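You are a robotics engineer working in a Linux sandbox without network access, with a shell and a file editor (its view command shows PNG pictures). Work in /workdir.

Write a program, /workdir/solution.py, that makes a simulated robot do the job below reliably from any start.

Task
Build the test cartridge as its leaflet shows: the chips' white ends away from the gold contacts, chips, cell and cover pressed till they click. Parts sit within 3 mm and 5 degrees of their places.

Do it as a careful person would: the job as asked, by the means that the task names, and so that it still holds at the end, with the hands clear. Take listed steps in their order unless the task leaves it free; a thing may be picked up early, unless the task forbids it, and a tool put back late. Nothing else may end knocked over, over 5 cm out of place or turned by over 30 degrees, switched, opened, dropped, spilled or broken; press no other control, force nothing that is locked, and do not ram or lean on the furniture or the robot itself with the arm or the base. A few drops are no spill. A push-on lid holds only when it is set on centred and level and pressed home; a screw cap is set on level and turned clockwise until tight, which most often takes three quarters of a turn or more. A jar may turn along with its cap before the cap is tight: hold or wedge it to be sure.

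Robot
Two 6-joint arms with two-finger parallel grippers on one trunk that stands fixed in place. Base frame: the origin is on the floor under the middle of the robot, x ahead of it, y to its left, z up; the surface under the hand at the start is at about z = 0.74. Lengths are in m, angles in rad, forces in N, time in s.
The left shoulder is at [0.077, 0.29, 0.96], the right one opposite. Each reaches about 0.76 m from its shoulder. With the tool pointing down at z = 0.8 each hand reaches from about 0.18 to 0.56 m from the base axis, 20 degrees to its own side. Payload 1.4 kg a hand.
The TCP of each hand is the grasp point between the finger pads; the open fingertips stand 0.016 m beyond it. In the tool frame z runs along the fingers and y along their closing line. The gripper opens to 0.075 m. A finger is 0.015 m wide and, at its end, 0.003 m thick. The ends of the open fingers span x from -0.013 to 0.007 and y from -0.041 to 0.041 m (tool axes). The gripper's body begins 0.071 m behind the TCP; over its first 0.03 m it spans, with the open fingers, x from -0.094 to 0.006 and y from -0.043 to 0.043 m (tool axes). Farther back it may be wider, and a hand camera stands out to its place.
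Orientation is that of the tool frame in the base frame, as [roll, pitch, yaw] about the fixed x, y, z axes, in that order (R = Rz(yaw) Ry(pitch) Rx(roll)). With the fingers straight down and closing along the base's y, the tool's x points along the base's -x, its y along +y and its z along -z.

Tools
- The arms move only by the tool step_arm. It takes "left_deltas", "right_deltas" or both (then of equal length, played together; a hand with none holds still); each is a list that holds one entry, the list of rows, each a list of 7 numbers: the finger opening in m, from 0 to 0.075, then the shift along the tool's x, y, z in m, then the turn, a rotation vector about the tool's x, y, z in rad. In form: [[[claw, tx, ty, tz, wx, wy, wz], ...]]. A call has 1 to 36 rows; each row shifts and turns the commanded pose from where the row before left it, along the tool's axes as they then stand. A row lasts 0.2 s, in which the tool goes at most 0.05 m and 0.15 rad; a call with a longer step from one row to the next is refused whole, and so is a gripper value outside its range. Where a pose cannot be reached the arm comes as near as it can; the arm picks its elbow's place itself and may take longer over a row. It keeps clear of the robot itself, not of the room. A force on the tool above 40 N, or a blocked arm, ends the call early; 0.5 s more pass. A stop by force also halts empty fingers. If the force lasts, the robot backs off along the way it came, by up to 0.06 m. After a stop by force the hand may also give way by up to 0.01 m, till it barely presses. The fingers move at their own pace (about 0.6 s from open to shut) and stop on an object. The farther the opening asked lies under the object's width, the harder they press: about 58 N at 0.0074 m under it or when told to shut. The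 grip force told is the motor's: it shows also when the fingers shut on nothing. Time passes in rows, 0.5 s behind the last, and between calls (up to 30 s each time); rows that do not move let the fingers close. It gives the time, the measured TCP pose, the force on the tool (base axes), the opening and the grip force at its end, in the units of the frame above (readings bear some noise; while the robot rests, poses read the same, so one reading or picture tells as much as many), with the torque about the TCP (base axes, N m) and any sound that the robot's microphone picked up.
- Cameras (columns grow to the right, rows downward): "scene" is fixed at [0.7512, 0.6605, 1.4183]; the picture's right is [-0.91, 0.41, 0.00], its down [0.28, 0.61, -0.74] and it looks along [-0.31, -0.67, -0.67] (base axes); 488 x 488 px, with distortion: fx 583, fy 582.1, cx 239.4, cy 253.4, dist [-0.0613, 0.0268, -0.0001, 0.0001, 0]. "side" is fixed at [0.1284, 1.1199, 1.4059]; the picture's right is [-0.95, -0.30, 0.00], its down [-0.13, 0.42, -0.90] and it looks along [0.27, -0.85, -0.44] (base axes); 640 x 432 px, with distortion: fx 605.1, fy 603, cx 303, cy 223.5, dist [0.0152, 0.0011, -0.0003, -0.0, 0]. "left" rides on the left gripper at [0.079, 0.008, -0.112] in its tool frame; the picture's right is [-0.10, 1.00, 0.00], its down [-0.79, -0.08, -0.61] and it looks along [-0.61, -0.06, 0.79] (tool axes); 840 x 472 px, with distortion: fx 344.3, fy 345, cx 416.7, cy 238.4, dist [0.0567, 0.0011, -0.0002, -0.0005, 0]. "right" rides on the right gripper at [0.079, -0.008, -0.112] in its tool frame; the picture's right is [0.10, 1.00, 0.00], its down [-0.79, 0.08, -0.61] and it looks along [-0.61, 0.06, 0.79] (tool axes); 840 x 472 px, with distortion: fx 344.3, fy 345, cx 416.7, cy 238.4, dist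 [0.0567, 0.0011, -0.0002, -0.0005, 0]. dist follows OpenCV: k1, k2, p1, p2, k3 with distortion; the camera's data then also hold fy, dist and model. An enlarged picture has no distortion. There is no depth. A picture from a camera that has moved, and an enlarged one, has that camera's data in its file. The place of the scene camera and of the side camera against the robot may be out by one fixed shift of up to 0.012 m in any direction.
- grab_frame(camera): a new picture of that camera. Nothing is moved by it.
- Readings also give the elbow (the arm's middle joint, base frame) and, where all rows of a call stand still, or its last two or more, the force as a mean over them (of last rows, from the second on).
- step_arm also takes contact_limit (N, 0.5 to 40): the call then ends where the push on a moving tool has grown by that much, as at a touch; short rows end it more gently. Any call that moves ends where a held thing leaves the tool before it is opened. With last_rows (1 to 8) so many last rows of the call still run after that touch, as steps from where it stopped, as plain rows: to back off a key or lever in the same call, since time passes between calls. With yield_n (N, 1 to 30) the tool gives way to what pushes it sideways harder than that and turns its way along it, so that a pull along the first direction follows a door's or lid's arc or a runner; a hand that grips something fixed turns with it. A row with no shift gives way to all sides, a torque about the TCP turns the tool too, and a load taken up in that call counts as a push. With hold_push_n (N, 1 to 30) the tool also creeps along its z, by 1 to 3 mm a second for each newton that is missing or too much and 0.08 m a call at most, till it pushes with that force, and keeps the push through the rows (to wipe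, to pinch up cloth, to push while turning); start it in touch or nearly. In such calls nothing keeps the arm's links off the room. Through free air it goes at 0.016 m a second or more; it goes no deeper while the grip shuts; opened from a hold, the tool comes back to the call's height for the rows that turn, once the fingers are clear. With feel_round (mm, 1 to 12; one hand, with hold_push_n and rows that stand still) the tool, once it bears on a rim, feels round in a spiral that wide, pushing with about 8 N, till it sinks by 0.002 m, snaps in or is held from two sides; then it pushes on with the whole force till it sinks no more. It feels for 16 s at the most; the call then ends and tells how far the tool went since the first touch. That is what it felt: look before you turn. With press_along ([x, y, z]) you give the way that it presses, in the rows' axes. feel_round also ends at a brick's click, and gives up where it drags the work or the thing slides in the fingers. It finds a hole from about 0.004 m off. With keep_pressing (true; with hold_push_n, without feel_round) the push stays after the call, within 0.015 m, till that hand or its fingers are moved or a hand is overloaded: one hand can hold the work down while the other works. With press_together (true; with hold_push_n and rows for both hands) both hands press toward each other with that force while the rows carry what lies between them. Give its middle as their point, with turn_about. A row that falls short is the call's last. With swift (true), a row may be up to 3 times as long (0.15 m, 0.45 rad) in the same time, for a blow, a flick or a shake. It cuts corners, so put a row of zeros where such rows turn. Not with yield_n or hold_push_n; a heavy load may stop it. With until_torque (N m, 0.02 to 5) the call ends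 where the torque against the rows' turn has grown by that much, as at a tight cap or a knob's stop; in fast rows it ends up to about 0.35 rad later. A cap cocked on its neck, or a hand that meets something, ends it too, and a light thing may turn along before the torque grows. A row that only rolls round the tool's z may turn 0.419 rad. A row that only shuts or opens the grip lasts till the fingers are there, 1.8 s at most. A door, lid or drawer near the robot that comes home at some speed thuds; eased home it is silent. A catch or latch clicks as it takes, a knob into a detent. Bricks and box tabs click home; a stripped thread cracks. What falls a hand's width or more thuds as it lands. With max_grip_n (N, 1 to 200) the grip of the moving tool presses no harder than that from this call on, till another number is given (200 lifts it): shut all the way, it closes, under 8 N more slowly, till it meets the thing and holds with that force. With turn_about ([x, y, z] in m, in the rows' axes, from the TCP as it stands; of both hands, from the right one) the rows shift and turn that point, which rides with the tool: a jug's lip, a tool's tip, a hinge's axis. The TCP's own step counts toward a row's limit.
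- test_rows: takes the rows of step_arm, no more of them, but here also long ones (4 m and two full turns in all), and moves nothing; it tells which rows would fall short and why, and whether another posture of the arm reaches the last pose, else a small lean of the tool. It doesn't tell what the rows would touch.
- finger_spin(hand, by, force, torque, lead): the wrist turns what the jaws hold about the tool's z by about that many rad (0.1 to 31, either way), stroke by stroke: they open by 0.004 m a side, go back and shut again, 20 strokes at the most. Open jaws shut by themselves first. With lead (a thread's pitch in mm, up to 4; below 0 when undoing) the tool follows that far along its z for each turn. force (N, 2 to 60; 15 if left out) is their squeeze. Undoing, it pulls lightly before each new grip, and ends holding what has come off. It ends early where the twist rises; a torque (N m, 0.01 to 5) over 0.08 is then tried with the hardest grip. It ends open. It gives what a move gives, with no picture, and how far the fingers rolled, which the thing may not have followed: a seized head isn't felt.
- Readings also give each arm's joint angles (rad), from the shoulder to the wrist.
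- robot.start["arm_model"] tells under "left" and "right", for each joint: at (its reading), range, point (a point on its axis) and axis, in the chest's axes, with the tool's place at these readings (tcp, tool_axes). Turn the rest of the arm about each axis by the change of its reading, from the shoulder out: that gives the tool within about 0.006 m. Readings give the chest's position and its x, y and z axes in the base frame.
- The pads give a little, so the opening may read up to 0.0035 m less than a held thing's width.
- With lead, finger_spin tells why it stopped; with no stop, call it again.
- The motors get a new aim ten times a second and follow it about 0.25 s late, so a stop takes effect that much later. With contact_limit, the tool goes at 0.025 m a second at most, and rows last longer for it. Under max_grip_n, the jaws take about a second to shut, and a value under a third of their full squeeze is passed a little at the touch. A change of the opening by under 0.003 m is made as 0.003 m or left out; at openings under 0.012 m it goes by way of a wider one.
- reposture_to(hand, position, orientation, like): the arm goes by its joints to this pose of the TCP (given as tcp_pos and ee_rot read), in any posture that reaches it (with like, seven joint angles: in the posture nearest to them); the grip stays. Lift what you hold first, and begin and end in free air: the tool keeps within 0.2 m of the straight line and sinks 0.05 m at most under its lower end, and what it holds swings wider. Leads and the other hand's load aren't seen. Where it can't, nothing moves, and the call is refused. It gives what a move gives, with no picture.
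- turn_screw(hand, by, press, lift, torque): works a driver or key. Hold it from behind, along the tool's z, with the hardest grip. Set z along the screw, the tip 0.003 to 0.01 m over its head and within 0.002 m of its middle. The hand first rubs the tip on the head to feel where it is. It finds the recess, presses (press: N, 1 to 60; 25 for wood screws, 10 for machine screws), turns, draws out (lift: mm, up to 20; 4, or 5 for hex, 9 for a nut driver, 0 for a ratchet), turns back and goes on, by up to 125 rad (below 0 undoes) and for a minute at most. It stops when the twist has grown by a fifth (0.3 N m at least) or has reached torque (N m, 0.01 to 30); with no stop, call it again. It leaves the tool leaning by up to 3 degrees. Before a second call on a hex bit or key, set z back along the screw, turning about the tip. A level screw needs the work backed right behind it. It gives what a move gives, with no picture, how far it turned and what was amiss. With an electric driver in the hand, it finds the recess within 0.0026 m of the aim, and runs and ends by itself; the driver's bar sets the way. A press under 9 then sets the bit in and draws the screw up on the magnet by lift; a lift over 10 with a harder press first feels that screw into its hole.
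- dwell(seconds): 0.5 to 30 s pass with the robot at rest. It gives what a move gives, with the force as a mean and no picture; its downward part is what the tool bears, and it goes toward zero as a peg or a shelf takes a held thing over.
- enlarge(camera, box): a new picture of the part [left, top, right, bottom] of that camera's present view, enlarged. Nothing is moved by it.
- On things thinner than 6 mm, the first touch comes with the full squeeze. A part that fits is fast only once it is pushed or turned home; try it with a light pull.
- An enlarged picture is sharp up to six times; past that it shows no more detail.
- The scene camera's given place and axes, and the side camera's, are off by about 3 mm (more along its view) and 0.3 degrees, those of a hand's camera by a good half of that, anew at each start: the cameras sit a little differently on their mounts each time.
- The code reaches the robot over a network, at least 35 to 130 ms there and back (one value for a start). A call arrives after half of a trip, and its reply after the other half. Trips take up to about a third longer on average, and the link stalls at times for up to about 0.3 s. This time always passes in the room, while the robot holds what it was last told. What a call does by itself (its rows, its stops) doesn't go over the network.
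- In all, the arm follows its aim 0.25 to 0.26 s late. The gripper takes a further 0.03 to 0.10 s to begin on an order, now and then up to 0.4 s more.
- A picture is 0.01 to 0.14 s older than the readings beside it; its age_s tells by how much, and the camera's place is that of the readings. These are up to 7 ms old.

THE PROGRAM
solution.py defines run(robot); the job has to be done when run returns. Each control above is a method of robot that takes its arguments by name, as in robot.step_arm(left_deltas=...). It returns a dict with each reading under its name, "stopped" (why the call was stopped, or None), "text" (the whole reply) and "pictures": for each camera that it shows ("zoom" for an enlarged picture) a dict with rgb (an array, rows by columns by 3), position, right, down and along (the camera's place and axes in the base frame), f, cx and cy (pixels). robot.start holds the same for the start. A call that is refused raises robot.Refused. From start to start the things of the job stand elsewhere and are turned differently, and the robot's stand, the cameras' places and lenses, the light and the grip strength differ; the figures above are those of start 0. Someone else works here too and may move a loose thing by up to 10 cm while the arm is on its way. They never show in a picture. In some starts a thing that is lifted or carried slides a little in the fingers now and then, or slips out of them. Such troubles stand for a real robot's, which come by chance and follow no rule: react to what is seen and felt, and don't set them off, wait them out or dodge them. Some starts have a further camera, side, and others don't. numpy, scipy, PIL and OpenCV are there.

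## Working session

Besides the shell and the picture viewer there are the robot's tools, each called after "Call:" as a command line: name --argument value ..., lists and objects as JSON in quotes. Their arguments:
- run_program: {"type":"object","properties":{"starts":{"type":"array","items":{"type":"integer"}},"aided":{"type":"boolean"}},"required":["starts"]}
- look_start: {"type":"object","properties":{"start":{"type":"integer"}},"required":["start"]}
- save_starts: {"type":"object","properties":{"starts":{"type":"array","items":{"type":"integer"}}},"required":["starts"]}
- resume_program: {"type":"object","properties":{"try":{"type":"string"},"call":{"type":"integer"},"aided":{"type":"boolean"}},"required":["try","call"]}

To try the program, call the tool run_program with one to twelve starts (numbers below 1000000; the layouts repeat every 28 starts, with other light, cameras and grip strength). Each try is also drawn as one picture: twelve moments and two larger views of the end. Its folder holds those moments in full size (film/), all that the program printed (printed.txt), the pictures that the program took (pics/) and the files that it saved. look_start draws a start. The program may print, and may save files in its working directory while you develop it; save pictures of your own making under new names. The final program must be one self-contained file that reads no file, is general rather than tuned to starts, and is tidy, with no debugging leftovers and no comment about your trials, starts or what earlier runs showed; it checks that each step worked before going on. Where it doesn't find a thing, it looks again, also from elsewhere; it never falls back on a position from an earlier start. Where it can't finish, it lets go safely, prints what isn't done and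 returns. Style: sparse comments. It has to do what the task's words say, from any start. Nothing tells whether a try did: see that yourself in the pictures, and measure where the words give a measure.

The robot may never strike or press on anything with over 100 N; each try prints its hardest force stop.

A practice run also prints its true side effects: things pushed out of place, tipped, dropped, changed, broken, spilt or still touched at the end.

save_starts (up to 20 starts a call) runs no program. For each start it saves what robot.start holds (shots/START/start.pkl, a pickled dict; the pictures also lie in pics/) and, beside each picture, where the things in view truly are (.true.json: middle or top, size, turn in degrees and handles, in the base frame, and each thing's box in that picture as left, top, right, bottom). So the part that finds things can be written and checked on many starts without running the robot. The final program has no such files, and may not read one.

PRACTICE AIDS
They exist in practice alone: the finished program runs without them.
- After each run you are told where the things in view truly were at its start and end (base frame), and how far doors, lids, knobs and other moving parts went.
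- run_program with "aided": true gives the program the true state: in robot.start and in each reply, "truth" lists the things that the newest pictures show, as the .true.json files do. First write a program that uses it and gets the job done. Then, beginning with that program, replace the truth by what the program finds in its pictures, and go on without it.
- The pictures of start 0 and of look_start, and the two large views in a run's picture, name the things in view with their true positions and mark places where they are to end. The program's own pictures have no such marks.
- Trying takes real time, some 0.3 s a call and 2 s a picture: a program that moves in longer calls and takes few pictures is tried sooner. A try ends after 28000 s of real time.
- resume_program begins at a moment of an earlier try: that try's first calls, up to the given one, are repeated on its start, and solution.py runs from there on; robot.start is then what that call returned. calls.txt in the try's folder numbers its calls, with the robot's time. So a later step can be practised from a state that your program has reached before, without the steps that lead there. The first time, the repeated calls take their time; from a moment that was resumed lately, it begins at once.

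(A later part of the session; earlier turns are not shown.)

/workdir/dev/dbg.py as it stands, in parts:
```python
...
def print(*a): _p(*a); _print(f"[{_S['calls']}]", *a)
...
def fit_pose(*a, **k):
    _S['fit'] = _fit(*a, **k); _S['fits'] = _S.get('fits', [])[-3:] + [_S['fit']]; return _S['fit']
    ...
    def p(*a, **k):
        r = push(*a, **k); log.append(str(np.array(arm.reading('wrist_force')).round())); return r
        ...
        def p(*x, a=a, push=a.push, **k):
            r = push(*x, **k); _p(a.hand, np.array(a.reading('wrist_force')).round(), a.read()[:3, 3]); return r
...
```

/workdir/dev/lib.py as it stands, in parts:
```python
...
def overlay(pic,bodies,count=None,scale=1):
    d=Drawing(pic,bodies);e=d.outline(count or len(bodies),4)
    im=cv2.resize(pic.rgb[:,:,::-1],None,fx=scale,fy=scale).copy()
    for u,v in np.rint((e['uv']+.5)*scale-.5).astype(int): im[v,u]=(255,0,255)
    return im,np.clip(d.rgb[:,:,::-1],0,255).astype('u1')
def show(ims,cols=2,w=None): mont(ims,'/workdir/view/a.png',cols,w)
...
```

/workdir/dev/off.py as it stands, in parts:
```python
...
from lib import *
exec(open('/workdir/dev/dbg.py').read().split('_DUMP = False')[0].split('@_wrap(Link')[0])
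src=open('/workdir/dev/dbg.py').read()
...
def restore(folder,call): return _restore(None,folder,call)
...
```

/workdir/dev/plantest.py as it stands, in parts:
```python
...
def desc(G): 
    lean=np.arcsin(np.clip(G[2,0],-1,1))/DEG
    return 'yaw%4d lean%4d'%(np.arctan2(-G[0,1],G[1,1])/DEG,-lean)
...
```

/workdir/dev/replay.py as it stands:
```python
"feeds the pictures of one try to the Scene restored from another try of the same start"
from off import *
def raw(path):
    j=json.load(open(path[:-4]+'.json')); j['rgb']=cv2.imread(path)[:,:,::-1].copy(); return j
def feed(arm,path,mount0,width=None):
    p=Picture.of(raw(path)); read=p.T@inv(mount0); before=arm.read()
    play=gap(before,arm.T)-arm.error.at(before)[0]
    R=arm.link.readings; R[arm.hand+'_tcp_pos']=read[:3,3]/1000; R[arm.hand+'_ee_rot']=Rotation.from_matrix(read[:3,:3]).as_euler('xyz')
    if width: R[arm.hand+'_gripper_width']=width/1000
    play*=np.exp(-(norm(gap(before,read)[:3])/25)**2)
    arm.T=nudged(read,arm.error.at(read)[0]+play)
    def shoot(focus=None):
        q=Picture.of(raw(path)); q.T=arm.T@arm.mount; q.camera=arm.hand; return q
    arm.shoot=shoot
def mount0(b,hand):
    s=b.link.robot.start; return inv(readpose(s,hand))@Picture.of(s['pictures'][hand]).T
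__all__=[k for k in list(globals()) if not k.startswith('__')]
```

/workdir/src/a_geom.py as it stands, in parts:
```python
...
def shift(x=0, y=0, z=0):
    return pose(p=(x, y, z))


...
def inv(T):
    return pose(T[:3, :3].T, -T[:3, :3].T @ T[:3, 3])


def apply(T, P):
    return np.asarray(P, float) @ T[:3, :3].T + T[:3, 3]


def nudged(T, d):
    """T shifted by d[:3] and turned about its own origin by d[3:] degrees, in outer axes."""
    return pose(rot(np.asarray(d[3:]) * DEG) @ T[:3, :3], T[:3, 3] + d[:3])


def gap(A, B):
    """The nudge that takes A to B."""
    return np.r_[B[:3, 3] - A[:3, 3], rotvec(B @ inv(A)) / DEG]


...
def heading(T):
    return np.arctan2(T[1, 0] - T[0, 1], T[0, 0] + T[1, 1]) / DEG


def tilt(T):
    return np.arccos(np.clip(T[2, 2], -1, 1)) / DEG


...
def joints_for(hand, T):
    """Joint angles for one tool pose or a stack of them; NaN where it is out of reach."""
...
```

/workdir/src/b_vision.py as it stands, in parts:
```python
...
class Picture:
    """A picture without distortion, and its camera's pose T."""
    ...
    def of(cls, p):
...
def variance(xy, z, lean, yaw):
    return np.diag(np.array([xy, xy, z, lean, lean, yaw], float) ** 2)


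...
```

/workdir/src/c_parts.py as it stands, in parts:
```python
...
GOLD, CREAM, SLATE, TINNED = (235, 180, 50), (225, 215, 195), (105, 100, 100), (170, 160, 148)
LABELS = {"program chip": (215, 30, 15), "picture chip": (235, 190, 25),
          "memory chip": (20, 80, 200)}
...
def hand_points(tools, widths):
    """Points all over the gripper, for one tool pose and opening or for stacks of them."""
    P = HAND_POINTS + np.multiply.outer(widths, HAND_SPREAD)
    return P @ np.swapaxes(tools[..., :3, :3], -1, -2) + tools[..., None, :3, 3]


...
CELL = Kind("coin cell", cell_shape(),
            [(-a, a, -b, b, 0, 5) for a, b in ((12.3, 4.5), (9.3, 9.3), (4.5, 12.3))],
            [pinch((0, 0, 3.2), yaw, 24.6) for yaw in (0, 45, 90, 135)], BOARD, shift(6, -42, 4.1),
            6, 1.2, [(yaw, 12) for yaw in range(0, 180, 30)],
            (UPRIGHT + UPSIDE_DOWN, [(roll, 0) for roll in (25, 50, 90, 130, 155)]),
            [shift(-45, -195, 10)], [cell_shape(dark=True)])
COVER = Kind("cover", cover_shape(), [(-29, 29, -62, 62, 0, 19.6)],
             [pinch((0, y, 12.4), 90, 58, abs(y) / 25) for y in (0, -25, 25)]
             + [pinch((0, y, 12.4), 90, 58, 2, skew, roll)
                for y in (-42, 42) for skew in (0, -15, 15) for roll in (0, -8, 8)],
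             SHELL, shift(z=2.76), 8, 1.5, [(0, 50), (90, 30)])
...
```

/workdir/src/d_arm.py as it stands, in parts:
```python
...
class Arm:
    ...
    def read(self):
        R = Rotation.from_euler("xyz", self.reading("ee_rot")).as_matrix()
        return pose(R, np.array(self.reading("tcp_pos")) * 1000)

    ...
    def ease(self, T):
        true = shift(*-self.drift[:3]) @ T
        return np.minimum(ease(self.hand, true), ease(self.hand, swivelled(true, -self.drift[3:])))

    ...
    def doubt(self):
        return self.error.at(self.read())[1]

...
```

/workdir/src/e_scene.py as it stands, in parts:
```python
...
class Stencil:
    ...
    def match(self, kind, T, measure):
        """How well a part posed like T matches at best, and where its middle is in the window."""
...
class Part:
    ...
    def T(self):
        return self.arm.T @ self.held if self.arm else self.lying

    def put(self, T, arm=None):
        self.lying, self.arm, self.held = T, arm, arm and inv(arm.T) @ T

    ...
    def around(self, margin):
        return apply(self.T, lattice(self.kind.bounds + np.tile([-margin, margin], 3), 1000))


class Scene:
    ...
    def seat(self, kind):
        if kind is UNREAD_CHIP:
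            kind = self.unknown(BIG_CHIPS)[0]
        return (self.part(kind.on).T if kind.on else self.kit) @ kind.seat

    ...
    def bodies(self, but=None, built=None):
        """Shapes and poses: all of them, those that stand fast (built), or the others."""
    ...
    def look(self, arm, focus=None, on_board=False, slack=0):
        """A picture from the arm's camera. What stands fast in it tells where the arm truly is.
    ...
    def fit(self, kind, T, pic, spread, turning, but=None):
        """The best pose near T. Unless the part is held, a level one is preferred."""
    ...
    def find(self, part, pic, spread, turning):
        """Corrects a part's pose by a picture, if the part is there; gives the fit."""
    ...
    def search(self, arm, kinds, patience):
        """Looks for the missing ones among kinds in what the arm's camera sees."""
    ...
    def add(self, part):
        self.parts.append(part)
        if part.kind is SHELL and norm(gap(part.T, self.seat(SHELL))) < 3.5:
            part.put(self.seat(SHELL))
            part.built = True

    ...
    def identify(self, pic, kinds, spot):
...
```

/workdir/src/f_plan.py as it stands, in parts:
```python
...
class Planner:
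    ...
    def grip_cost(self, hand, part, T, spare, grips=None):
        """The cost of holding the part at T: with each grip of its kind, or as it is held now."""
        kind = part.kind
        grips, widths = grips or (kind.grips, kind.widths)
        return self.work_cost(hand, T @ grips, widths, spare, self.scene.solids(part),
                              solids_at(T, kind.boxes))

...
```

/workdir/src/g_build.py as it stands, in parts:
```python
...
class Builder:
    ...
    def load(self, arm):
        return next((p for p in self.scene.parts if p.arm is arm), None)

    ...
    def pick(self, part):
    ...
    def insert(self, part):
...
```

View /workdir/view/a.png

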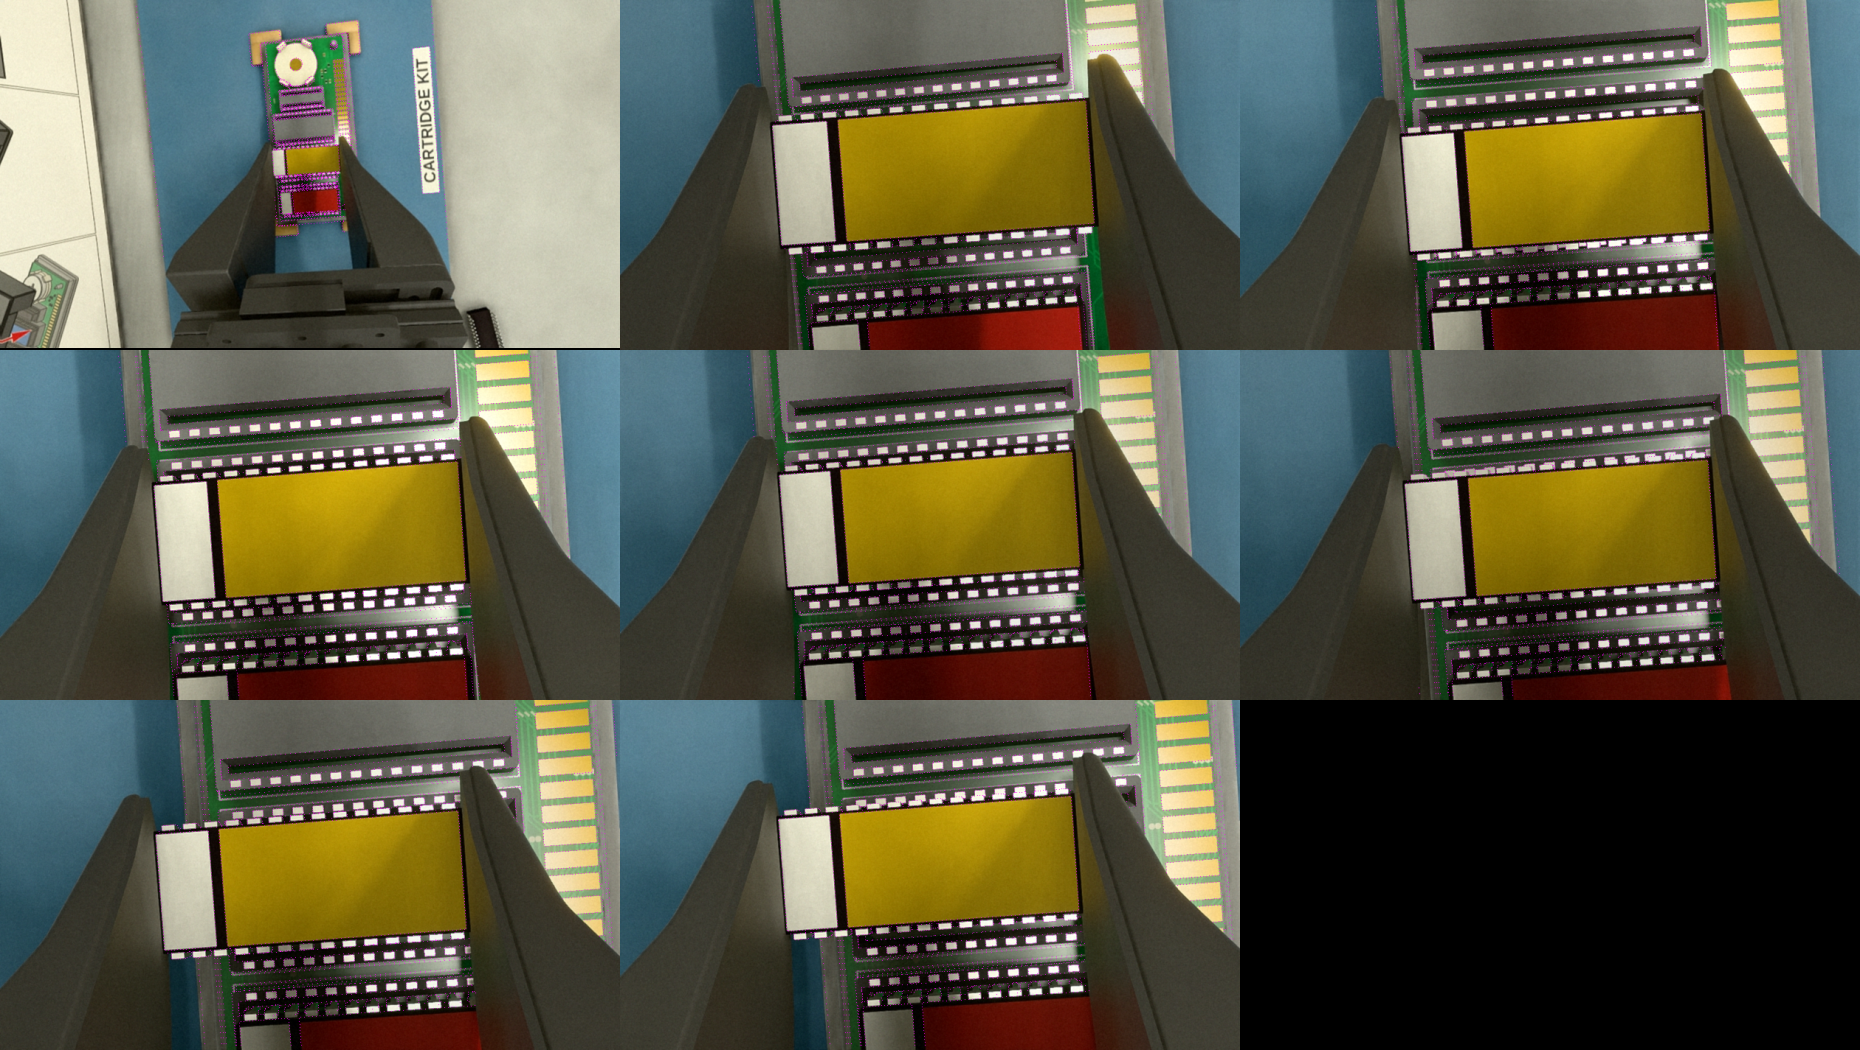

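```bash
cd /workdir && cat > /tmp/t.py <<'E'
import sys; sys.path.insert(0,'/workdir/dev')
from replay import *
import copy
b=restore('066_start168',122); S=b.scene; arm=b.arms['left']; m0=mount0(b,'left')
part=[p for p in S.parts if p.kind.name=='picture chip'][0]
D='/workdir/runs/065_start168/pics/'; rng=np.random.default_rng(0)
for n in ['161_left','162_zoom','165_zoom','167_zoom','169_zoom','172_zoom']:
    feed(arm,D+n+'.png',m0); T0=arm.T
    zoom='zoom' in n
    pic=S.look(arm,part.around(5) if zoom else None,zoom); S.find(part,pic,3,6)
    if n[:3]<'167': continue
    T1,held,err=arm.T,part.held,copy.deepcopy(arm.error)
    cov=4*arm.doubt(); print(n,'doubt',np.sqrt(np.trace(cov[:3,:3])) + 2 * np.sqrt(np.trace(cov[3:, 3:])))
    out=[];out2=[]
    for k in range(14):
        arm.T=nudged(T0,rng.normal(size=6)*[.5,.5,.4,.15,.15,.15]); arm.error=copy.deepcopy(err); d0=gap(T1,arm.T)
        pic=S.look(arm,part.around(5),True); d=gap(T1,arm.T)
        part.held=held; f=S.find(part,pic,2,4); out.append('%.1f>%.1f'%(d0[0],d[0])); out2.append('%.1f/%.2f'%(gap(arm.T@held,part.T)[0],f.score)); part.held=held
    print(' look',*out); print(' find',*out2)
    arm.T,arm.error=T1,err
E
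cd dev; python /tmp/t.py
```

```text
[122] 167_zoom doubt 6.031190143001382
[122]  look 0.4>-0.0 1.0>-0.0 -0.8>-0.1 0.6>-0.0 0.8>-0.0 -0.1>-0.0 0.0>-0.1 1.0>0.0 1.3>0.0 -0.3>-0.0 0.1>0.0 1.1>0.0 0.9>-0.0 0.4>0.0
[122]  find 0.0/0.96 0.0/0.96 0.0/0.96 0.0/0.96 0.0/0.96 0.0/0.96 0.0/0.96 0.0/0.96 0.0/0.96 0.0/0.96 0.0/0.96 0.0/0.96 0.0/0.96 0.0/0.96
[122] 169_zoom doubt 6.060752531984789
[122]  look -1.0>-0.1 -0.5>-0.0 -0.3>-0.0 -0.4>-0.0 -1.5>-0.0 0.0>0.0 0.0>0.0 -1.1>-0.1 -0.2>0.0 -1.5>-2.4 -0.2>-0.0 -0.5>0.0 -0.2>0.0 -0.6>0.0
[122]  find 0.0/0.95 0.0/0.95 -0.0/0.95 -0.0/0.95 0.0/0.95 0.0/0.95 0.0/0.95 0.0/0.95 0.0/0.95 -0.0/0.95 0.0/0.95 -0.0/0.95 -0.0/0.95 -0.0/0.95
[122] 172_zoom doubt 6.01622470911359
[122]  look -0.2>0.0 -0.7>-0.0 -1.1>-0.0 -1.2>-0.0 -0.4>0.0 -1.2>-0.1 -0.6>-0.0 -0.9>-0.0 -1.0>0.1 -1.3>-4.8 -1.2>-0.0 -1.6>-0.1 -0.3>0.1 -1.2>-4.8
[122]  find -0.0/0.94 -0.0/0.94 -0.0/0.94 -0.0/0.94 -0.0/0.94 -0.0/0.94 -0.0/0.94 -0.0/0.94 -0.0/0.94 -0.0/0.94 -0.0/0.94 -0.0/0.94 -0.0/0.94 -0.0/0.94
```

```bash
cd /workdir && cat > /tmp/t.py <<'E'
import sys; sys.path.insert(0,'/workdir/dev')
from replay import *
import copy
b=restore('066_start168',122); S=b.scene; arm=b.arms['left']; m0=mount0(b,'left')
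part=[p for p in S.parts if p.kind.name=='picture chip'][0]
D='/workdir/runs/065_start168/pics/'; rng=np.random.default_rng(0)
for n in ['161_left','162_zoom','165_zoom','167_zoom','169_zoom','172_zoom','174_zoom','177_zoom','199_zoom','202_left','204_zoom','206_zoom','224_zoom','248_zoom','273_zoom']:
    feed(arm,D+n+'.png',m0,42 if n[:3]=='199' else 22 if n>'2' else None); T0=arm.T
    zoom='zoom' in n
    if n[:3]=='199': part.put(part.T)
    pic=S.look(arm,part.around(5) if zoom else None,zoom,0 if zoom else 10)
    if n>='199':
        for sp,tu in ((2,8),(6,14)):
            f=S.fit(part.kind,S.seat(part.kind)@shift(z=3.4),pic,sp,tu,part); print('   chip from seat',sp,'%.2f'%f.score,f.points,gap(S.seat(part.kind),f.T))
    S.find(part,pic,3,6)
    if not zoom: continue
    T=arm.T; fast=[(shape, inv(T) @ at) for shape, at in S.bodies(built=True)]; rest=S.bodies(built=False)
    t=time.time(); sc=[fit_pose([pic],fast,shift(k*2.54)@T,variance(.5,.5,.2,.2),rest,(1,)).score for k in range(-3,4)]
    print(n,np.array(sc),'%.2fs'%((time.time()-t)/7))
E
cd dev; python /tmp/t.py
```

```text
[122] 162_zoom [0.44 0.47 0.5  0.64 0.51 0.5  0.48] 0.07s
[122] 165_zoom [0.37 0.41 0.46 0.62 0.48 0.46 0.43] 0.07s
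[122] 167_zoom [0.42 0.46 0.51 0.65 0.54 0.51 0.48] 0.08s
[122] 169_zoom [0.39 0.44 0.49 0.64 0.51 0.49 0.47] 0.09s
[122] 172_zoom [0.4  0.41 0.46 0.61 0.48 0.44 0.43] 0.07s
[122] 174_zoom [0.41 0.46 0.5  0.67 0.47 0.44 0.41] 0.07s
[122] 177_zoom [0.39 0.43 0.46 0.64 0.44 0.4  0.39] 0.07s
[122]    chip from seat 2 0.62 254 [ 0.03  0.07  2.16  0.18 -3.38 -0.05]
[122]    chip from seat 6 0.93 386 [ 8.27  0.02  2.84  0.   -8.36  0.05]
[122] 199_zoom [0.46 0.5  0.51 0.67 0.51 0.44 0.39] 0.06s
[122]    chip from seat 2 0.56 100 [  0.13   0.49   2.59  -0.15  -0.13 -11.38]
[122]    chip from seat 6 0.91 142 [ 7.63  0.88  4.29 -1.27 -9.91  0.03]
[122]    chip from seat 2 0.53 216 [  0.35   0.82   2.83  -0.43 -11.21   1.36]
[122]    chip from seat 6 0.90 309 [  7.46   0.07   3.56  -0.32 -10.05  -0.48]
[122] 204_zoom [0.32 0.37 0.44 0.72 0.45 0.36 0.29] 0.07s
[122]    chip from seat 2 0.55 216 [  0.38   0.91   2.85  -0.35 -11.29   1.53]
[122]    chip from seat 6 0.88 293 [ 7.31 -0.34  3.25 -0.52 -9.43 -1.2 ]
[122] 206_zoom [0.32 0.37 0.44 0.72 0.44 0.36 0.29] 0.09s
[122]    chip from seat 2 0.55 255 [  0.4    0.94   3.04  -0.2  -11.53   1.44]
[122]    chip from seat 6 0.92 378 [  7.45  -0.12   3.52  -0.29 -10.11  -0.48]
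[122] 224_zoom [0.36 0.4  0.49 0.72 0.48 0.39 0.31] 0.10s
[122]    chip from seat 2 0.53 245 [  0.4    0.74   2.87  -0.28 -11.7    1.36]
[122]    chip from seat 6 0.91 356 [ 7.36 -0.89  2.91 -0.6  -9.74 -1.01]
[122] 248_zoom [0.35 0.4  0.49 0.72 0.47 0.39 0.3 ] 0.09s
[122]    chip from seat 2 0.54 250 [  0.36   0.67   2.8   -0.32 -11.55   1.17]
[122]    chip from seat 6 0.90 309 [ 7.32 -0.81  2.97 -0.55 -9.7  -1.23]
[122] 273_zoom [0.37 0.4  0.5  0.73 0.49 0.4  0.32] 0.09s
```

```bash
cd /workdir && grep -n "PICK cover" -A6 runs/066_start163/log.txt | cut -c1-170; ls runs/065_start163/pics/*.png | sed -n '156,189p' | xargs -n1 basename | tr '\n' ' '; cat > /tmp/t.py <<'E'
import sys,re; sys.path.insert(0,'/workdir/dev')
from replay import *
L=open('/workdir/runs/066_start163/log.txt').read(); call=int(re.search(r'\[ *(\d+)\] PICK cover',L).group(1))
b=restore('066_start163',call); S=b.scene
part=[p for p in S.parts if p.kind.name=='cover'][0]
F=sorted(glob.glob('/workdir/runs/065_start163/pics/*.png'))[158:189]
hand=os.path.basename(F[1]).split('_')[1][:-4]; print(hand)
arm=b.arms[hand]; m0=mount0(b,hand)
for f in F:
    p=Picture.of(raw(f)); read=p.T@inv(m0); print(os.path.basename(f),read[:3,3],desc(read),joints_for(hand,read))
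E
cd dev; python /tmp/t.py
```

```text
111:[355] PICK cover [ 575.9 -289.9  753.2] yaw -177 tilt 1 t=453 real=763
112-[357]   look right wide [-1.7  2.5  0.1  0.9 -0.4 -1.1] 0.57 41
113-[358]   close right w 61.75 [ 578.  -331.4  779.2] yaw 107 tilt 155
114-[362]   home 2 [-0.8  0.8  3.2] [-0.  -0.5 -1.3  0.   0.5  0. ] look 0.57
115-[365]   gripped 57.6 [ 1.2 -1.1  0.6  0.2 -0.  -0.2]
116-[367]   find cover False [0.6 0.3 0.2 0.1 0.6 0.1] 0.29 79
117-[368]   find cover True [ 3.  -7.   0.1  0.1  0.2  0. ] 0.84 209
392_right.png 393_zoom.png 394_zoom.png 395_zoom.png 397_right.png 398_zoom.png 400_zoom.png 402_zoom.png 403_right.png 405_right.png 406_zoom.png 409_zoom.png 410_right.png 412_right.png 413_zoom.png 415_zoom.png 416_right.png 418_right.png 419_zoom.png 421_zoom.png 422_right.png 424_right.png 425_zoom.png 428_zoom.png 429_right.png 431_right.png 432_zoom.png 434_zoom.png 436_zoom.png 437_right.png 438_zoom.png 440_zoom.png 441_right.png 442_zoom.png [355] right
[355] 395_zoom.png [ 520.49 -291.39  898.03] yaw  -1 lean   6 [0.01 0.9  0.84 1.3  1.56 0.03]
[355] 397_right.png [ 565.17 -233.59  807.04] yaw -90 lean -15 [-0.04  1.24  0.63  1.35  1.3   1.54]
[355] 398_zoom.png [ 565.17 -233.59  807.04] yaw -90 lean -15 [-0.04  1.24  0.63  1.35  1.3   1.54]
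[355] 400_zoom.png [ 567.83 -233.99  792.85] yaw -90 lean -15 [-0.04  1.28  0.61  1.33  1.3   1.55]
[355] 402_zoom.png [ 571.13 -234.7   791.43] yaw -90 lean -16 [-0.04  1.36  0.47  1.41  1.29  1.54]
[355] 403_right.png [ 571.01 -234.2   791.33] yaw -90 lean -16 [-0.04  1.35  0.48  1.41  1.29  1.54]
[355] 405_right.png [ 570.89 -234.5   790.93] yaw -90 lean -16 [-0.04  1.35  0.48  1.41  1.29  1.54]
[355] 406_zoom.png [ 570.89 -234.49  790.93] yaw -90 lean -16 [-0.04  1.35  0.48  1.41  1.29  1.54]
[355] 409_zoom.png [ 575.11 -234.6   791.7 ] yaw -91 lean -16 [-0.04  1.39  0.41  1.43  1.29  1.54]
[355] 410_right.png [ 575.09 -234.6   791.7 ] yaw -91 lean -16 [-0.04  1.39  0.41  1.43  1.29  1.54]
[355] 412_right.png [ 575.04 -234.59  791.6 ] yaw -91 lean -16 [-0.04  1.39  0.4   1.43  1.29  1.54]
[355] 413_zoom.png [ 575.02 -234.59  791.6 ] yaw -91 lean -16 [-0.04  1.39  0.4   1.43  1.29  1.54]
[355] 415_zoom.png [ 573.82 -233.99  788.35] yaw -90 lean -16 [-0.04  1.44  0.32  1.48  1.29  1.54]
[355] 416_right.png [ 573.84 -234.    788.45] yaw -90 lean -16 [-0.04  1.44  0.32  1.48  1.29  1.54]
[355] 418_right.png [ 574.03 -234.01  788.65] yaw -90 lean -16 [-0.04  1.44  0.31  1.49  1.29  1.54]
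[355] 419_zoom.png [ 574.05 -234.01  788.75] yaw -90 lean -16 [-0.04  1.44  0.31  1.49  1.29  1.54]
[355] 421_zoom.png [ 570.13 -232.05  791.69] yaw -90 lean -15 [-0.04  1.31  0.56  1.35  1.3   1.55]
[355] 422_right.png [ 570.13 -232.06  791.69] yaw -90 lean -15 [-0.04  1.31  0.56  1.35  1.3   1.55]
[355] 424_right.png [ 570.13 -232.06  791.59] yaw -90 lean -15 [-0.04  1.31  0.56  1.35  1.3   1.55]
[355] 425_zoom.png [ 570.13 -232.06  791.59] yaw -90 lean -15 [-0.04  1.31  0.56  1.35  1.3   1.55]
[355] 428_zoom.png [ 575.46 -233.11  789.04] yaw -90 lean -15 [-0.04  1.4   0.39  1.44  1.29  1.55]
[355] 429_right.png [ 575.49 -233.1   789.04] yaw -90 lean -15 [-0.04  1.4   0.39  1.44  1.29  1.55]
[355] 431_right.png [ 575.5  -233.1   789.14] yaw -90 lean -15 [-0.04  1.4   0.39  1.44  1.29  1.55]
[355] 432_zoom.png [ 575.5  -233.1   789.14] yaw -90 lean -15 [-0.04  1.4   0.39  1.44  1.29  1.55]
[355] 434_zoom.png [ 577.25 -232.88  799.24] yaw -90 lean -15 [-0.04  1.4   0.34  1.47  1.29  1.55]
[355] 436_zoom.png [ 577.15 -234.29  795.58] yaw -91 lean -15 [-0.04  1.38  0.4   1.43  1.3   1.55]
[355] 437_right.png [ 577.17 -234.29  795.68] yaw -91 lean -15 [-0.04  1.38  0.4   1.43  1.3   1.55]
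[355] 438_zoom.png [ 577.06 -234.29  795.68] yaw -91 lean -15 [-0.04  1.38  0.4   1.43  1.3   1.55]
[355] 440_zoom.png [ 577.61 -235.15  793.3 ] yaw -90 lean -15 [-0.04  1.44  0.3   1.49  1.29  1.54]
[355] 441_right.png [ 577.84 -235.19  793.21] yaw -90 lean -15 [-0.04  1.44  0.3   1.49  1.29  1.54]
[355] 442_zoom.png [ 578.8  -235.23  794.12] yaw -90 lean -15 [-0.04  1.43  0.31  1.48  1.29  1.54]
```

```bash
cd /workdir && cat > /tmp/t.py <<'E'
import sys,re; sys.path.insert(0,'/workdir/dev')
from replay import *
L=open('/workdir/runs/066_start163/log.txt').read(); call=int(re.search(r'\[ *(\d+)\] PICK cover',L).group(1))
b=restore('066_start163',call); S=b.scene
part=[p for p in S.parts if p.kind.name=='cover'][0]
D='/workdir/runs/065_start163/pics/'
arm=b.arms['right']; m0=mount0(b,'right')
feed(arm,D+'392_right.png',m0,0); pic=S.look(arm); S.parts.remove(part)
feed(arm,D+'395_zoom.png',m0,0); pic=arm.shoot()
print(S.identify(pic,[COVER],np.array([575,-235,751.]))); part=S.parts[-1]; print(part.T[:3,3],heading(part.T),S.kit[:3,3])
c=b.plan.pick(part); kind=part.kind
for h in c:
    here=b.plan.grip_cost(h,part,part.T,10)
    seen=set()
    for k in np.argsort(c[h])[:400]:
        T=part.T@kind.grips[k]; key=desc(T)
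        if key in seen or not np.isfinite(c[h][k]) or len(seen)>11: continue
        seen.add(key); print(h,'%.2f here %.2f own %.2f'%(c[h][k],here[k],kind.costs[k]),key,T[:3,3],'ease %.3f'%b.arms[h].ease(T))
ims=[]
for f in sorted(glob.glob(D+'*.png'))[159:175]:
    feed(arm,f,m0,68); T=arm.T; zoom='zoom' in f
    pic=arm.shoot() if zoom else S.look(arm,slack=10*(f[-13:-10]>'400'))
    if zoom: P=part.T; fit=S.find(part,pic,2,4); print(f[-13:],'find %.2f'%fit.score,gap(P,part.T))
    else: print(f[-13:],pic.anchored,gap(T,arm.T),'err',gap(arm.read(),arm.T))
E
cd dev; python /tmp/t.py; cd ..; sed -n '/^COVER/,/^$/p' src/c_parts.py; ls runs/065_start163/pics/*.png | sed -n '191,205p' | xargs -n1 basename | tr '\n' ' '
```

```text
[355] True
[355] [ 561.2  -232.23  752.45] -179.51161979628463 [524.62 -81.27 751.  ]
[355] right 7.66 here 4.20 own 0.00 yaw -89 lean -14 [ 561.09 -233.82  776.92] ease 0.079
[355] right 7.75 here 4.34 own 0.00 yaw -89 lean  -9 [ 561.09 -233.41  776.72] ease 0.077
[355] right 7.77 here 4.25 own 0.00 yaw -89 lean -19 [ 561.09 -233.94  776.99] ease 0.075
[355] right 7.81 here 2.27 own 4.50 yaw -74 lean  30 [ 560.45 -270.52  777.23] ease 0.170
[355] right 7.82 here 3.23 own 1.00 yaw -89 lean -24 [ 560.88 -209.3   776.78] ease 0.100
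[355] right 8.01 here 0.07 own 4.50 yaw-104 lean  -9 [ 561.1  -275.36  776.98] ease 0.282
[355] right 8.05 here 4.66 own 0.00 yaw -89 lean  -4 [ 561.09 -232.76  776.39] ease 0.070
[355] right 8.06 here 0.07 own 4.50 yaw-104 lean -14 [ 561.   -275.76  777.18] ease 0.331
[355] right 8.07 here 3.40 own 1.00 yaw -89 lean -29 [ 560.89 -209.77  776.6 ] ease 0.092
[355] right 8.13 here 0.02 own 4.67 yaw  90 lean   0 [ 559.9  -274.19  776.09] ease 0.391
[355] right 8.13 here 0.02 own 4.67 yaw -89 lean   0 [ 559.89 -274.    776.09] ease 0.462
[355] right 8.15 here 0.03 own 4.67 yaw  90 lean   4 [ 559.83 -274.86  776.58] ease 0.427
[355] 397_right.png True [-3.07  1.59  1.01 -0.21 -0.05  0.23] err [-7.53  0.9  -0.54 -0.93 -4.65  1.67]
[355] /398_zoom.png find 0.90 [ 0.33  0.1  -1.58  0.29  0.46  0.07]
[355] /400_zoom.png find 0.92 [ 1.15  0.01 -0.52 -0.01  0.05  0.05]
[355] /402_zoom.png find 0.39 [0. 0. 0. 0. 0. 0.]
[355] 403_right.png True [-6.87 -0.5  -0.96 -0.04  0.02 -0.11] err [-14.41   0.3   -1.7   -0.94  -4.61   1.56]
[355] 405_right.png True [ 0.23  0.28  0.39 -0.   -0.08  0.03] err [-14.19   0.58  -1.32  -0.94  -4.68   1.59]
[355] /406_zoom.png find 0.89 [-1.19 -0.    0.55 -0.02 -0.17 -0.05]
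[355] /409_zoom.png find 0.40 [0. 0. 0. 0. 0. 0.]
[355] 410_right.png True [-6.17  0.32 -0.2   0.   -0.09  0.01] err [-20.63   0.88  -1.47  -0.96  -4.72   1.6 ]
[355] 412_right.png True [ 0.05 -0.    0.   -0.03  0.03  0.01] err [-20.6    0.88  -1.48  -0.99  -4.68   1.61]
[355] /413_zoom.png find 0.89 [ 0.04  0.04  0.08 -0.03 -0.    0.01]
[355] /415_zoom.png find 0.23 [0. 0. 0. 0. 0. 0.]
[355] 416_right.png False [0. 0. 0. 0. 0. 0.] err [-21.63   0.87  -1.84  -0.96  -4.53   1.66]
[355] 418_right.png True [ 13.84  -3.33 -17.14  -1.03  -0.01   0.83] err [ -7.85  -2.47 -19.    -1.96  -4.53   2.52]
[355] /419_zoom.png find 0.49 [0. 0. 0. 0. 0. 0.]
[355] /421_zoom.png find 0.39 [0. 0. 0. 0. 0. 0.]
COVER = Kind("cover", cover_shape(), [(-29, 29, -62, 62, 0, 19.6)],
             [pinch((0, y, 12.4), 90, 58, abs(y) / 25) for y in (0, -25, 25)]
             + [pinch((0, y, 12.4), 90, 58, 2, skew, roll)
                for y in (-42, 42) for skew in (0, -15, 15) for roll in (0, -8, 8)],
             SHELL, shift(z=2.76), 8, 1.5, [(0, 50), (90, 30)])
CHIPS = BIG_CHIPS + [UNREAD_CHIP, LOGIC_CHIP]
STEPS = [[SHELL], [BOARD], BIG_CHIPS, [LOGIC_CHIP], [CELL], [COVER]]
KINDS = sum(STEPS, [])

450_right.png 452_right.png 455_left.png 457_left.png 460_right.png 462_right.png 463_zoom.png 464_zoom.png 466_zoom.png 468_right.png 470_right.png 471_zoom.png 473_zoom.png 475_zoom.png 477_zoom.png 
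```

```bash
cd /workdir && cat > /tmp/q.py <<'E'
import re,glob,pickle,numpy as np,os
rows=[]
for f in sorted(glob.glob('runs/0[4-6]*_start*/log.txt')):
    L=open(f).read().split('\n'); cur=None
    for l in L:
        m=re.match(r'\[ *(\d+)\] ([A-Z_]{4,}) ?(\w+ ?\w*)?',l)
        if m:
            if cur and cur.get('hand') and os.path.exists(f[:-7]+'s%03d.pkl'%int(m.group(1))):
                st=pickle.load(open(f[:-7]+'s%03d.pkl'%int(m.group(1)),'rb'))
                cur['q']=st['readings'][cur['hand']+'_joint angles'][3]; cur['next']=m.group(2); rows.append(cur)
            cur=dict(f=f[5:17],call=int(m.group(1)),name=m.group(3),again=0) if m.group(2)=='PICK' else None
        if cur:
            m=re.search(r'close (\w+) w ([\d.]+)',l)
            if m: cur['hand']=m.group(1); cur['w']=m.group(2)
            m=re.search(r'home (\d+)',l)
            if m: cur['n']=int(m.group(1))
            cur['again']+='look again' in l
q=np.array([r['q'] for r in rows]); n=np.array([r.get('n',0) for r in rows]); bad=np.array([r['next']=='RECOVER' for r in rows])
for lo,hi in ((0,.55),(.55,.65),(.65,.75),(.75,.85),(.85,1),(1,3)):
    k=(q>=lo)&(q<hi); print(lo,hi,k.sum(),'home %.1f'%n[k].mean(),'>4:',(n[k]>4).sum(),'bad',bad[k].sum())
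for r in rows:
    if r['q']<.75: print(r)
E
python /tmp/q.py | cut -c1-170 | head -70
```

```text
0 0.55 0 home nan >4: 0 bad 0
0.55 0.65 0 home nan >4: 0 bad 0
0.65 0.75 7 home 2.6 >4: 0 bad 2
0.75 0.85 16 home 2.1 >4: 0 bad 6
0.85 1 132 home 1.8 >4: 0 bad 3
1 3 1274 home 1.7 >4: 2 bad 50
{'f': '043_start48/', 'call': 19, 'name': 'board ', 'again': 0, 'hand': 'left', 'w': '38.0', 'n': 2, 'q': 0.744, 'next': 'LAY_DOWN'}
{'f': '043_start51/', 'call': 335, 'name': 'cover ', 'again': 0, 'hand': 'right', 'w': '58.0', 'n': 2, 'q': 0.695, 'next': 'LAY_DOWN'}
{'f': '048_start74/', 'call': 294, 'name': 'cover ', 'again': 0, 'hand': 'left', 'w': '58.0', 'n': 2, 'q': 0.728, 'next': 'LAY_DOWN'}
{'f': '054_start102', 'call': 470, 'name': 'cover ', 'again': 0, 'hand': 'left', 'w': '58.0', 'n': 4, 'q': 0.728, 'next': 'LAY_DOWN'}
{'f': '055_start115', 'call': 60, 'name': 'board ', 'again': 0, 'hand': 'left', 'w': '38.0', 'n': 3, 'q': 0.684, 'next': 'RECOVER'}
{'f': '056_start115', 'call': 62, 'name': 'board ', 'again': 0, 'hand': 'left', 'w': '38.0', 'n': 3, 'q': 0.749, 'next': 'RECOVER'}
{'f': '061_start132', 'call': 18, 'name': 'board ', 'again': 0, 'hand': 'left', 'w': '38.0', 'n': 2, 'q': 0.745, 'next': 'LAY_DOWN'}/tmp/q.py:20: RuntimeWarning: Mean of empty slice.
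  k=(q>=lo)&(q<hi); print(lo,hi,k.sum(),'home %.1f'%n[k].mean(),'>4:',(n[k]>4).sum(),'bad',bad[k].sum())
numpy/_core/_methods.py:144: RuntimeWarning: invalid value encountered in scalar divide
  ret = ret.dtype.type(ret / rcount)
```

```bash
cd /workdir && cat >> /tmp/q.py <<'E'
print()
for r in rows:
    if r['next']=='RECOVER':
        L=open('runs/'+r['f'].rstrip('/')+'/log.txt').read().split('\n')
        t=[l for l in L if 'Trouble' in l and int(l[1:4])>=r['call']]
        print(r['f'],r['call'],r['name'],r['q'],t[0][:90] if t else '')
E
python /tmp/q.py 2>/dev/null | tail -62 | grep -v "not where it was" | cut -c1-150
```

```text
043_start47/ 129 picture chip 1.347 [159] Trouble: the picture chip sticks in the foam
043_start47/ 163 picture chip 1.166 [200] Trouble: the picture chip sticks in the foam
043_start47/ 204 picture chip 1.206 [234] Trouble: the picture chip sticks in the foam
043_start47/ 238 picture chip 1.185 [273] Trouble: the picture chip sticks in the foam
054_start106 385 coin cell 1.079 [407] Trouble: the fingers do not get round the coin cell
055_start109 358 coin cell 1.96 [369] Trouble: the fingers do not get round the coin cell
055_start109 372 coin cell 1.941 [400] Trouble: the fingers do not get round the coin cell
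055_start115 45 board  0.792 [ 57] Trouble: the fingers do not get round the board
055_start115 60 board  0.684 [ 74] Trouble: the fingers do not get round the board
055_start115 77 board  0.791 [ 92] Trouble: the fingers do not get round the board
055_start115 95 board  0.81 [107] Trouble: the fingers do not get round the board
055_start115 110 board  0.829 [128] Trouble: the fingers do not get round the board
055_start115 131 board  0.785 [149] Trouble: the fingers do not get round the board
056_start115 45 board  0.796 [ 59] Trouble: the fingers do not get round the board
056_start115 62 board  0.749 [ 73] Trouble: the fingers do not get round the board
058_start109 400 coin cell 1.838 [416] Trouble: the fingers missed the coin cell
061_start133 25 board  1.185 [ 36] Trouble: forced
061_start133 74 picture chip 1.672 [ 86] Trouble: forced
061_start133 258 logic chip 1.679 [271] Trouble: forced
061_start133 314 coin cell 1.852 [324] Trouble: forced
061_start133 375 cover  1.276 [387] Trouble: forced
061_start134 33 board  1.087 [ 49] Trouble: forced
061_start134 88 picture chip 1.649 [ 98] Trouble: forced
061_start134 345 logic chip 1.155 [355] Trouble: forced
061_start134 405 coin cell 1.595 [418] Trouble: forced
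061_start134 513 cover  1.211 [526] Trouble: forced
061_start135 43 board  1.216 [ 56] Trouble: forced
061_start135 97 memory chip 1.623 [111] Trouble: forced
061_start135 278 logic chip 1.445 [288] Trouble: forced
061_start135 386 coin cell 1.374 [398] Trouble: forced
061_start135 445 cover  0.932 [457] Trouble: forced
061_start136 40 board  1.639 [ 57] Trouble: forced
061_start136 98 program chip 1.716 [112] Trouble: forced
061_start136 262 logic chip 1.59 [276] Trouble: forced
061_start136 315 coin cell 1.632 [327] Trouble: forced
061_start136 368 cover  1.115 [380] Trouble: forced
061_start137 19 board  0.951 [ 31] Trouble: forced
061_start137 75 picture chip 1.593 [ 87] Trouble: forced
061_start137 218 logic chip 1.534 [233] Trouble: forced
061_start137 285 coin cell 1.58 [297] Trouble: forced
061_start137 348 cover  1.175 [360] Trouble: forced
061_start138 33 board  1.199 [ 45] Trouble: forced
061_start138 87 program chip 1.765 [ 99] Trouble: forced
061_start138 275 logic chip 1.646 [286] Trouble: forced
061_start138 337 coin cell 1.77 [349] Trouble: forced
061_start138 432 cover  1.285 [442] Trouble: forced
061_start139 19 board  1.009 [ 31] Trouble: forced
061_start139 71 program chip 2.225 [ 81] Trouble: forced
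061_start139 228 logic chip 1.642 [240] Trouble: forced
061_start139 316 coin cell 1.808 [326] Trouble: forced
061_start139 400 cover  1.258 [415] Trouble: forced
062_start150 184 picture chip 1.751 [222] Trouble: the hand does not come to its place
062_start150 226 picture chip 1.745 [261] Trouble: the hand does not come to its place
064_start155 332 cover  1.007 [345] Trouble: stopped in row 2 (right hand): the held thing left the tool; the commanded 
```

```bash
cd /workdir && grep -n "PICK coin" -A6 runs/066_start169/log.txt | cut -c1-170; cat > /tmp/t.py <<'E'
import sys,re; sys.path.insert(0,'/workdir/dev')
from replay import *
L=open('/workdir/runs/066_start169/log.txt').read(); call=int(re.search(r'\[ *(\d+)\] PICK coin',L).group(1))
b=restore('066_start169',call); S=b.scene
part=[p for p in S.parts if p.kind is CELL][0]
D='/workdir/runs/065_start169/pics/'
arm=b.arms['right']; m0=mount0(b,'right'); ims=[]
for n in ['311_right','312_zoom','314_zoom','316_zoom']:
    feed(arm,D+n+'.png',m0,34.5); zoom='zoom' in n
    pic=arm.shoot() if zoom else S.look(arm)
    if zoom:
        f=S.find(part,pic,5 if n[:3]=='312' else 2,8); print(n,'%.2f'%f.score,part.T[:3,3],tilt(part.T),'tool in cell',(inv(part.T)@arm.T)[:3,3],desc(arm.T))
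        P=apply(inv(part.T),hand_points(arm.T,34.5)); k=P[:,2]<5; print('  pad x',apply(inv(arm.T)@part.T,[0,0,2.6]),'low',P[:,2].min())
    ims.append(overlay(pic,S.bodies())[0])
show(ims,2,800)
E
rm -f view/a.png; cd dev; python /tmp/t.py; cd ..; sed -n '/^CELL/,/^COVER/p' src/c_parts.py; sed -n '276,296p' runs/065_start169/calls.txt | tr '\n' ';'; grep -h "SHUT" -B3 runs/06*/log.txt | grep -c SHUT
```

```text
97:[286] PICK coin cell [ 477.8 -174.5  761.6] yaw -0 tilt 1 t=362 real=617
98-[289]   close right w 24.6 [ 476.8 -178.1  779.5] yaw 90 tilt 155
99-[291]   home 1  [-0.6  0.1  2.5 -0.1 -0.2 -0.1] look 0.83
100-[294]   gripped 23.1 [-0.3  0.9 -0.1 -0.2 -0.1  0. ]
101-[296] INSERT coin cell [ 476.5 -174.5  774.5] yaw -0 tilt 1 t=372 real=630
102-[307]   home 4 [-0.9  2.7  0.6] [ 0.1 -1.1  1.3] [-0.6 -0.9 -0.5] [-0.2  0.2 -0.1  0.   0.  -0.1] look 0.84
103-[309]   misfit [0.4 1.4 0. ] [ 0.4 -0.1  1.4 -0.  -0.   0. ]
[286] 312_zoom 0.92 [ 476.83 -175.14  761.49] 0.3221698627573396 tool in cell [-1.21 -0.53 45.89] yaw  90 lean  24
[286]   pad x [17.57 -1.34 39.57] low 29.183089057372626
[286] 314_zoom 0.89 [ 476.62 -175.05  761.16] 0.3917829814066726 tool in cell [-0.88 -3.32 26.86] yaw  89 lean  25
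[286]   pad x [ 7.16 -0.94 23.42] low 10.155151693860034
[286] 316_zoom 0.86 [ 476.56 -174.26  760.97] 0.4915798312562042 tool in cell [-0.27 -3.34 18.74] yaw  89 lean  25
[286]   pad x [ 3.72 -0.27 16.06] low 2.090177448563395
CELL = Kind("coin cell", cell_shape(),
            [(-a, a, -b, b, 0, 5) for a, b in ((12.3, 4.5), (9.3, 9.3), (4.5, 12.3))],
            [pinch((0, 0, 3.2), yaw, 24.6) for yaw in (0, 45, 90, 135)], BOARD, shift(6, -42, 4.1),
            6, 1.2, [(yaw, 12) for yaw in range(0, 180, 30)],
            (UPRIGHT + UPSIDE_DOWN, [(roll, 0) for roll in (25, 50, 90, 130, 155)]),
            [shift(-45, -195, 10)], [cell_shape(dark=True)])
COVER = Kind("cover", cover_shape(), [(-29, 29, -62, 62, 0, 19.6)],
276 354.0 s step_arm;277 354.1 s grab_frame;278 354.3 s enlarge;279 356.6 s step_arm;280 356.7 s enlarge;281 357.9 s step_arm;282 358.0 s enlarge;283 360.4 s step_arm;284 361.8 s step_arm;285 362.6 s step_arm;286 364.4 s step_arm;287 365.4 s step_arm;288 366.2 s step_arm;289 368.4 s step_arm;290 369.8 s step_arm;291 370.7 s step_arm;292 374.7 s step_arm;293 375.5 s reposture_to;294 375.6 s grab_frame;295 380.2 s step_arm;296 380.3 s grab_frame;4
```

View /workdir/view/a.png

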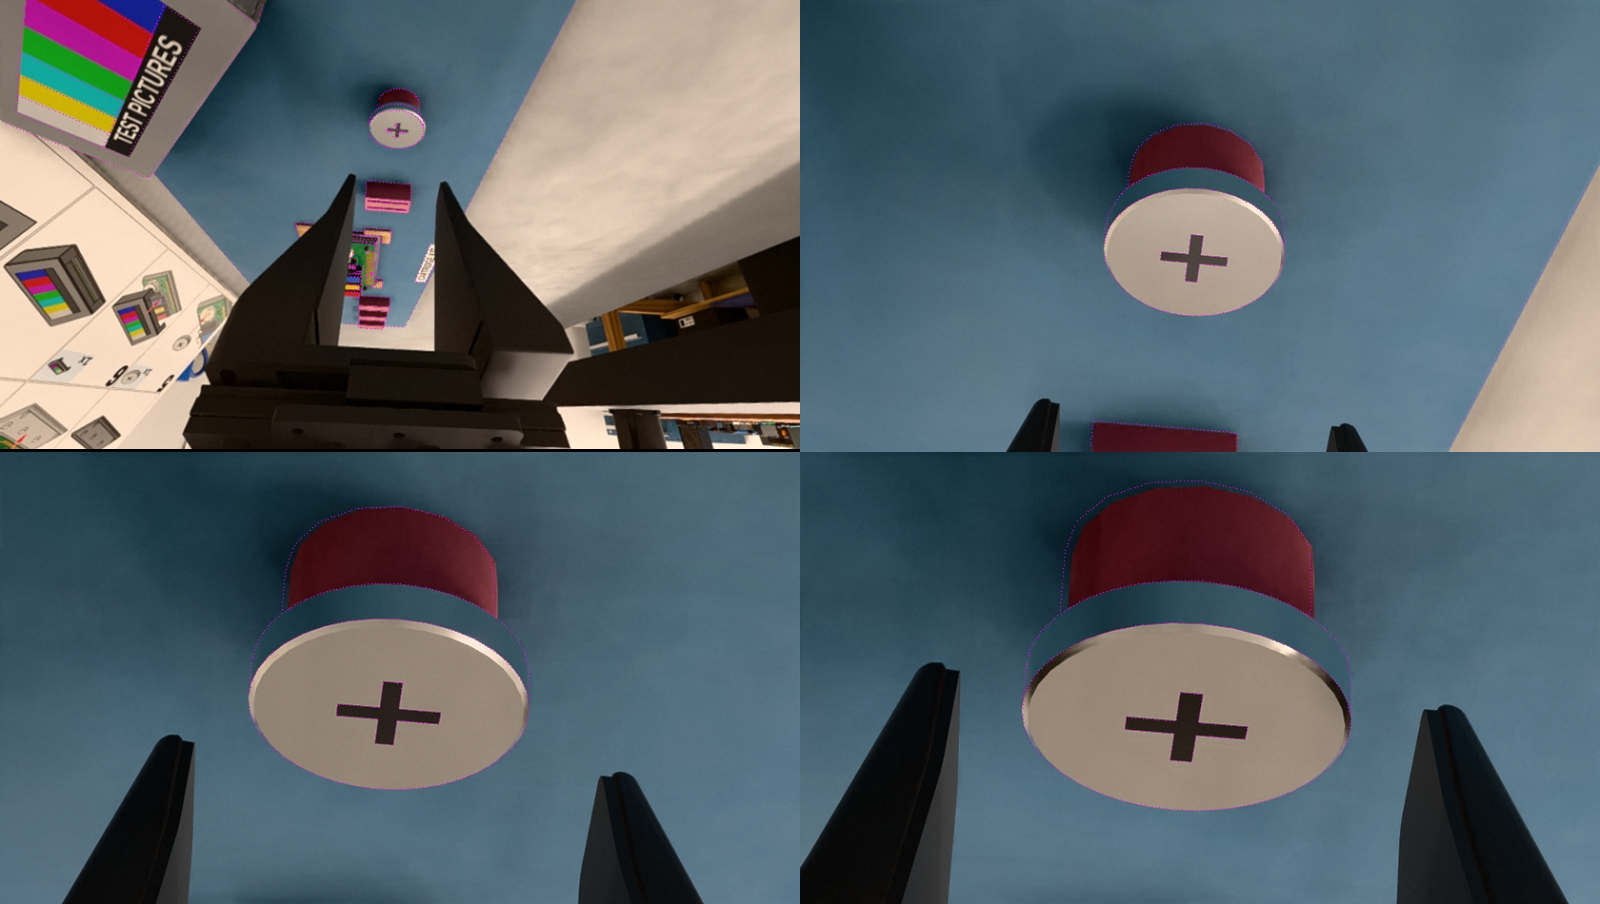

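```bash
cd /workdir && cat > /tmp/q.py <<'E'
import re,glob,numpy as np,collections
R=collections.defaultdict(list)
for f in sorted(glob.glob('runs/0[5-6]*_start*/log.txt')):
    name=None
    for l in open(f):
        m=re.match(r'\[ *(\d+)\] ([A-Z_]{4,}) ?(\w+)?',l)
        if m: name=m.group(3) if m.group(2)=='PICK' else None; shut=False
        if 'SHUT' in l: shut=True
        m=re.search(r'gripped ([\d.]+) \[(.*?)\]',l)
        if m and name: R[name].append((float(m.group(2).split()[2]),float(m.group(1)),shut))
for k,v in R.items():
    a=np.array(v); print(k,len(a),np.percentile(a[:,0],[2,10,50,90,98]).round(2),'shut',a[:,2].sum())
a=np.array(R['coin'])
for lo,hi in ((-3,-.5),(-.5,0),(0,.4),(.4,.7),(.7,3)):
    k=(a[:,0]>=lo)&(a[:,0]<hi); print(lo,hi,k.sum(),np.percentile(a[k,1],[0,50,100]))
E
python /tmp/q.py
```

```text
board 144 [-1.7  -1.4  -0.5   0.57 13.91] shut 2.0
picture 106 [-1.78 -1.35 -0.5   0.25  0.7 ] shut 0.0
memory 102 [-1.7  -1.2  -0.55  0.2   0.9 ] shut 0.0
program 105 [-1.6  -1.1  -0.3   0.36  0.69] shut 0.0
logic 120 [-1.75 -1.11 -0.4   0.2   0.7 ] shut 4.0
coin 137 [-1.8  -1.3  -0.4   0.4   3.19] shut 1.0
cover 157 [-1.9 -1.5 -0.6  0.6  0.9] shut 0.0
big 92 [-1.4  -0.99 -0.3   0.3   0.6 ] shut 0.0
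-3 -0.5 61 [22.7 23.2 35.1]
-0.5 0 34 [22.6 23.2 23.5]
0 0.4 21 [22.7 23.2 23.4]
0.4 0.7 13 [22.7 23.2 35.1]
0.7 3 5 [22.6 23.1 34.8]
```

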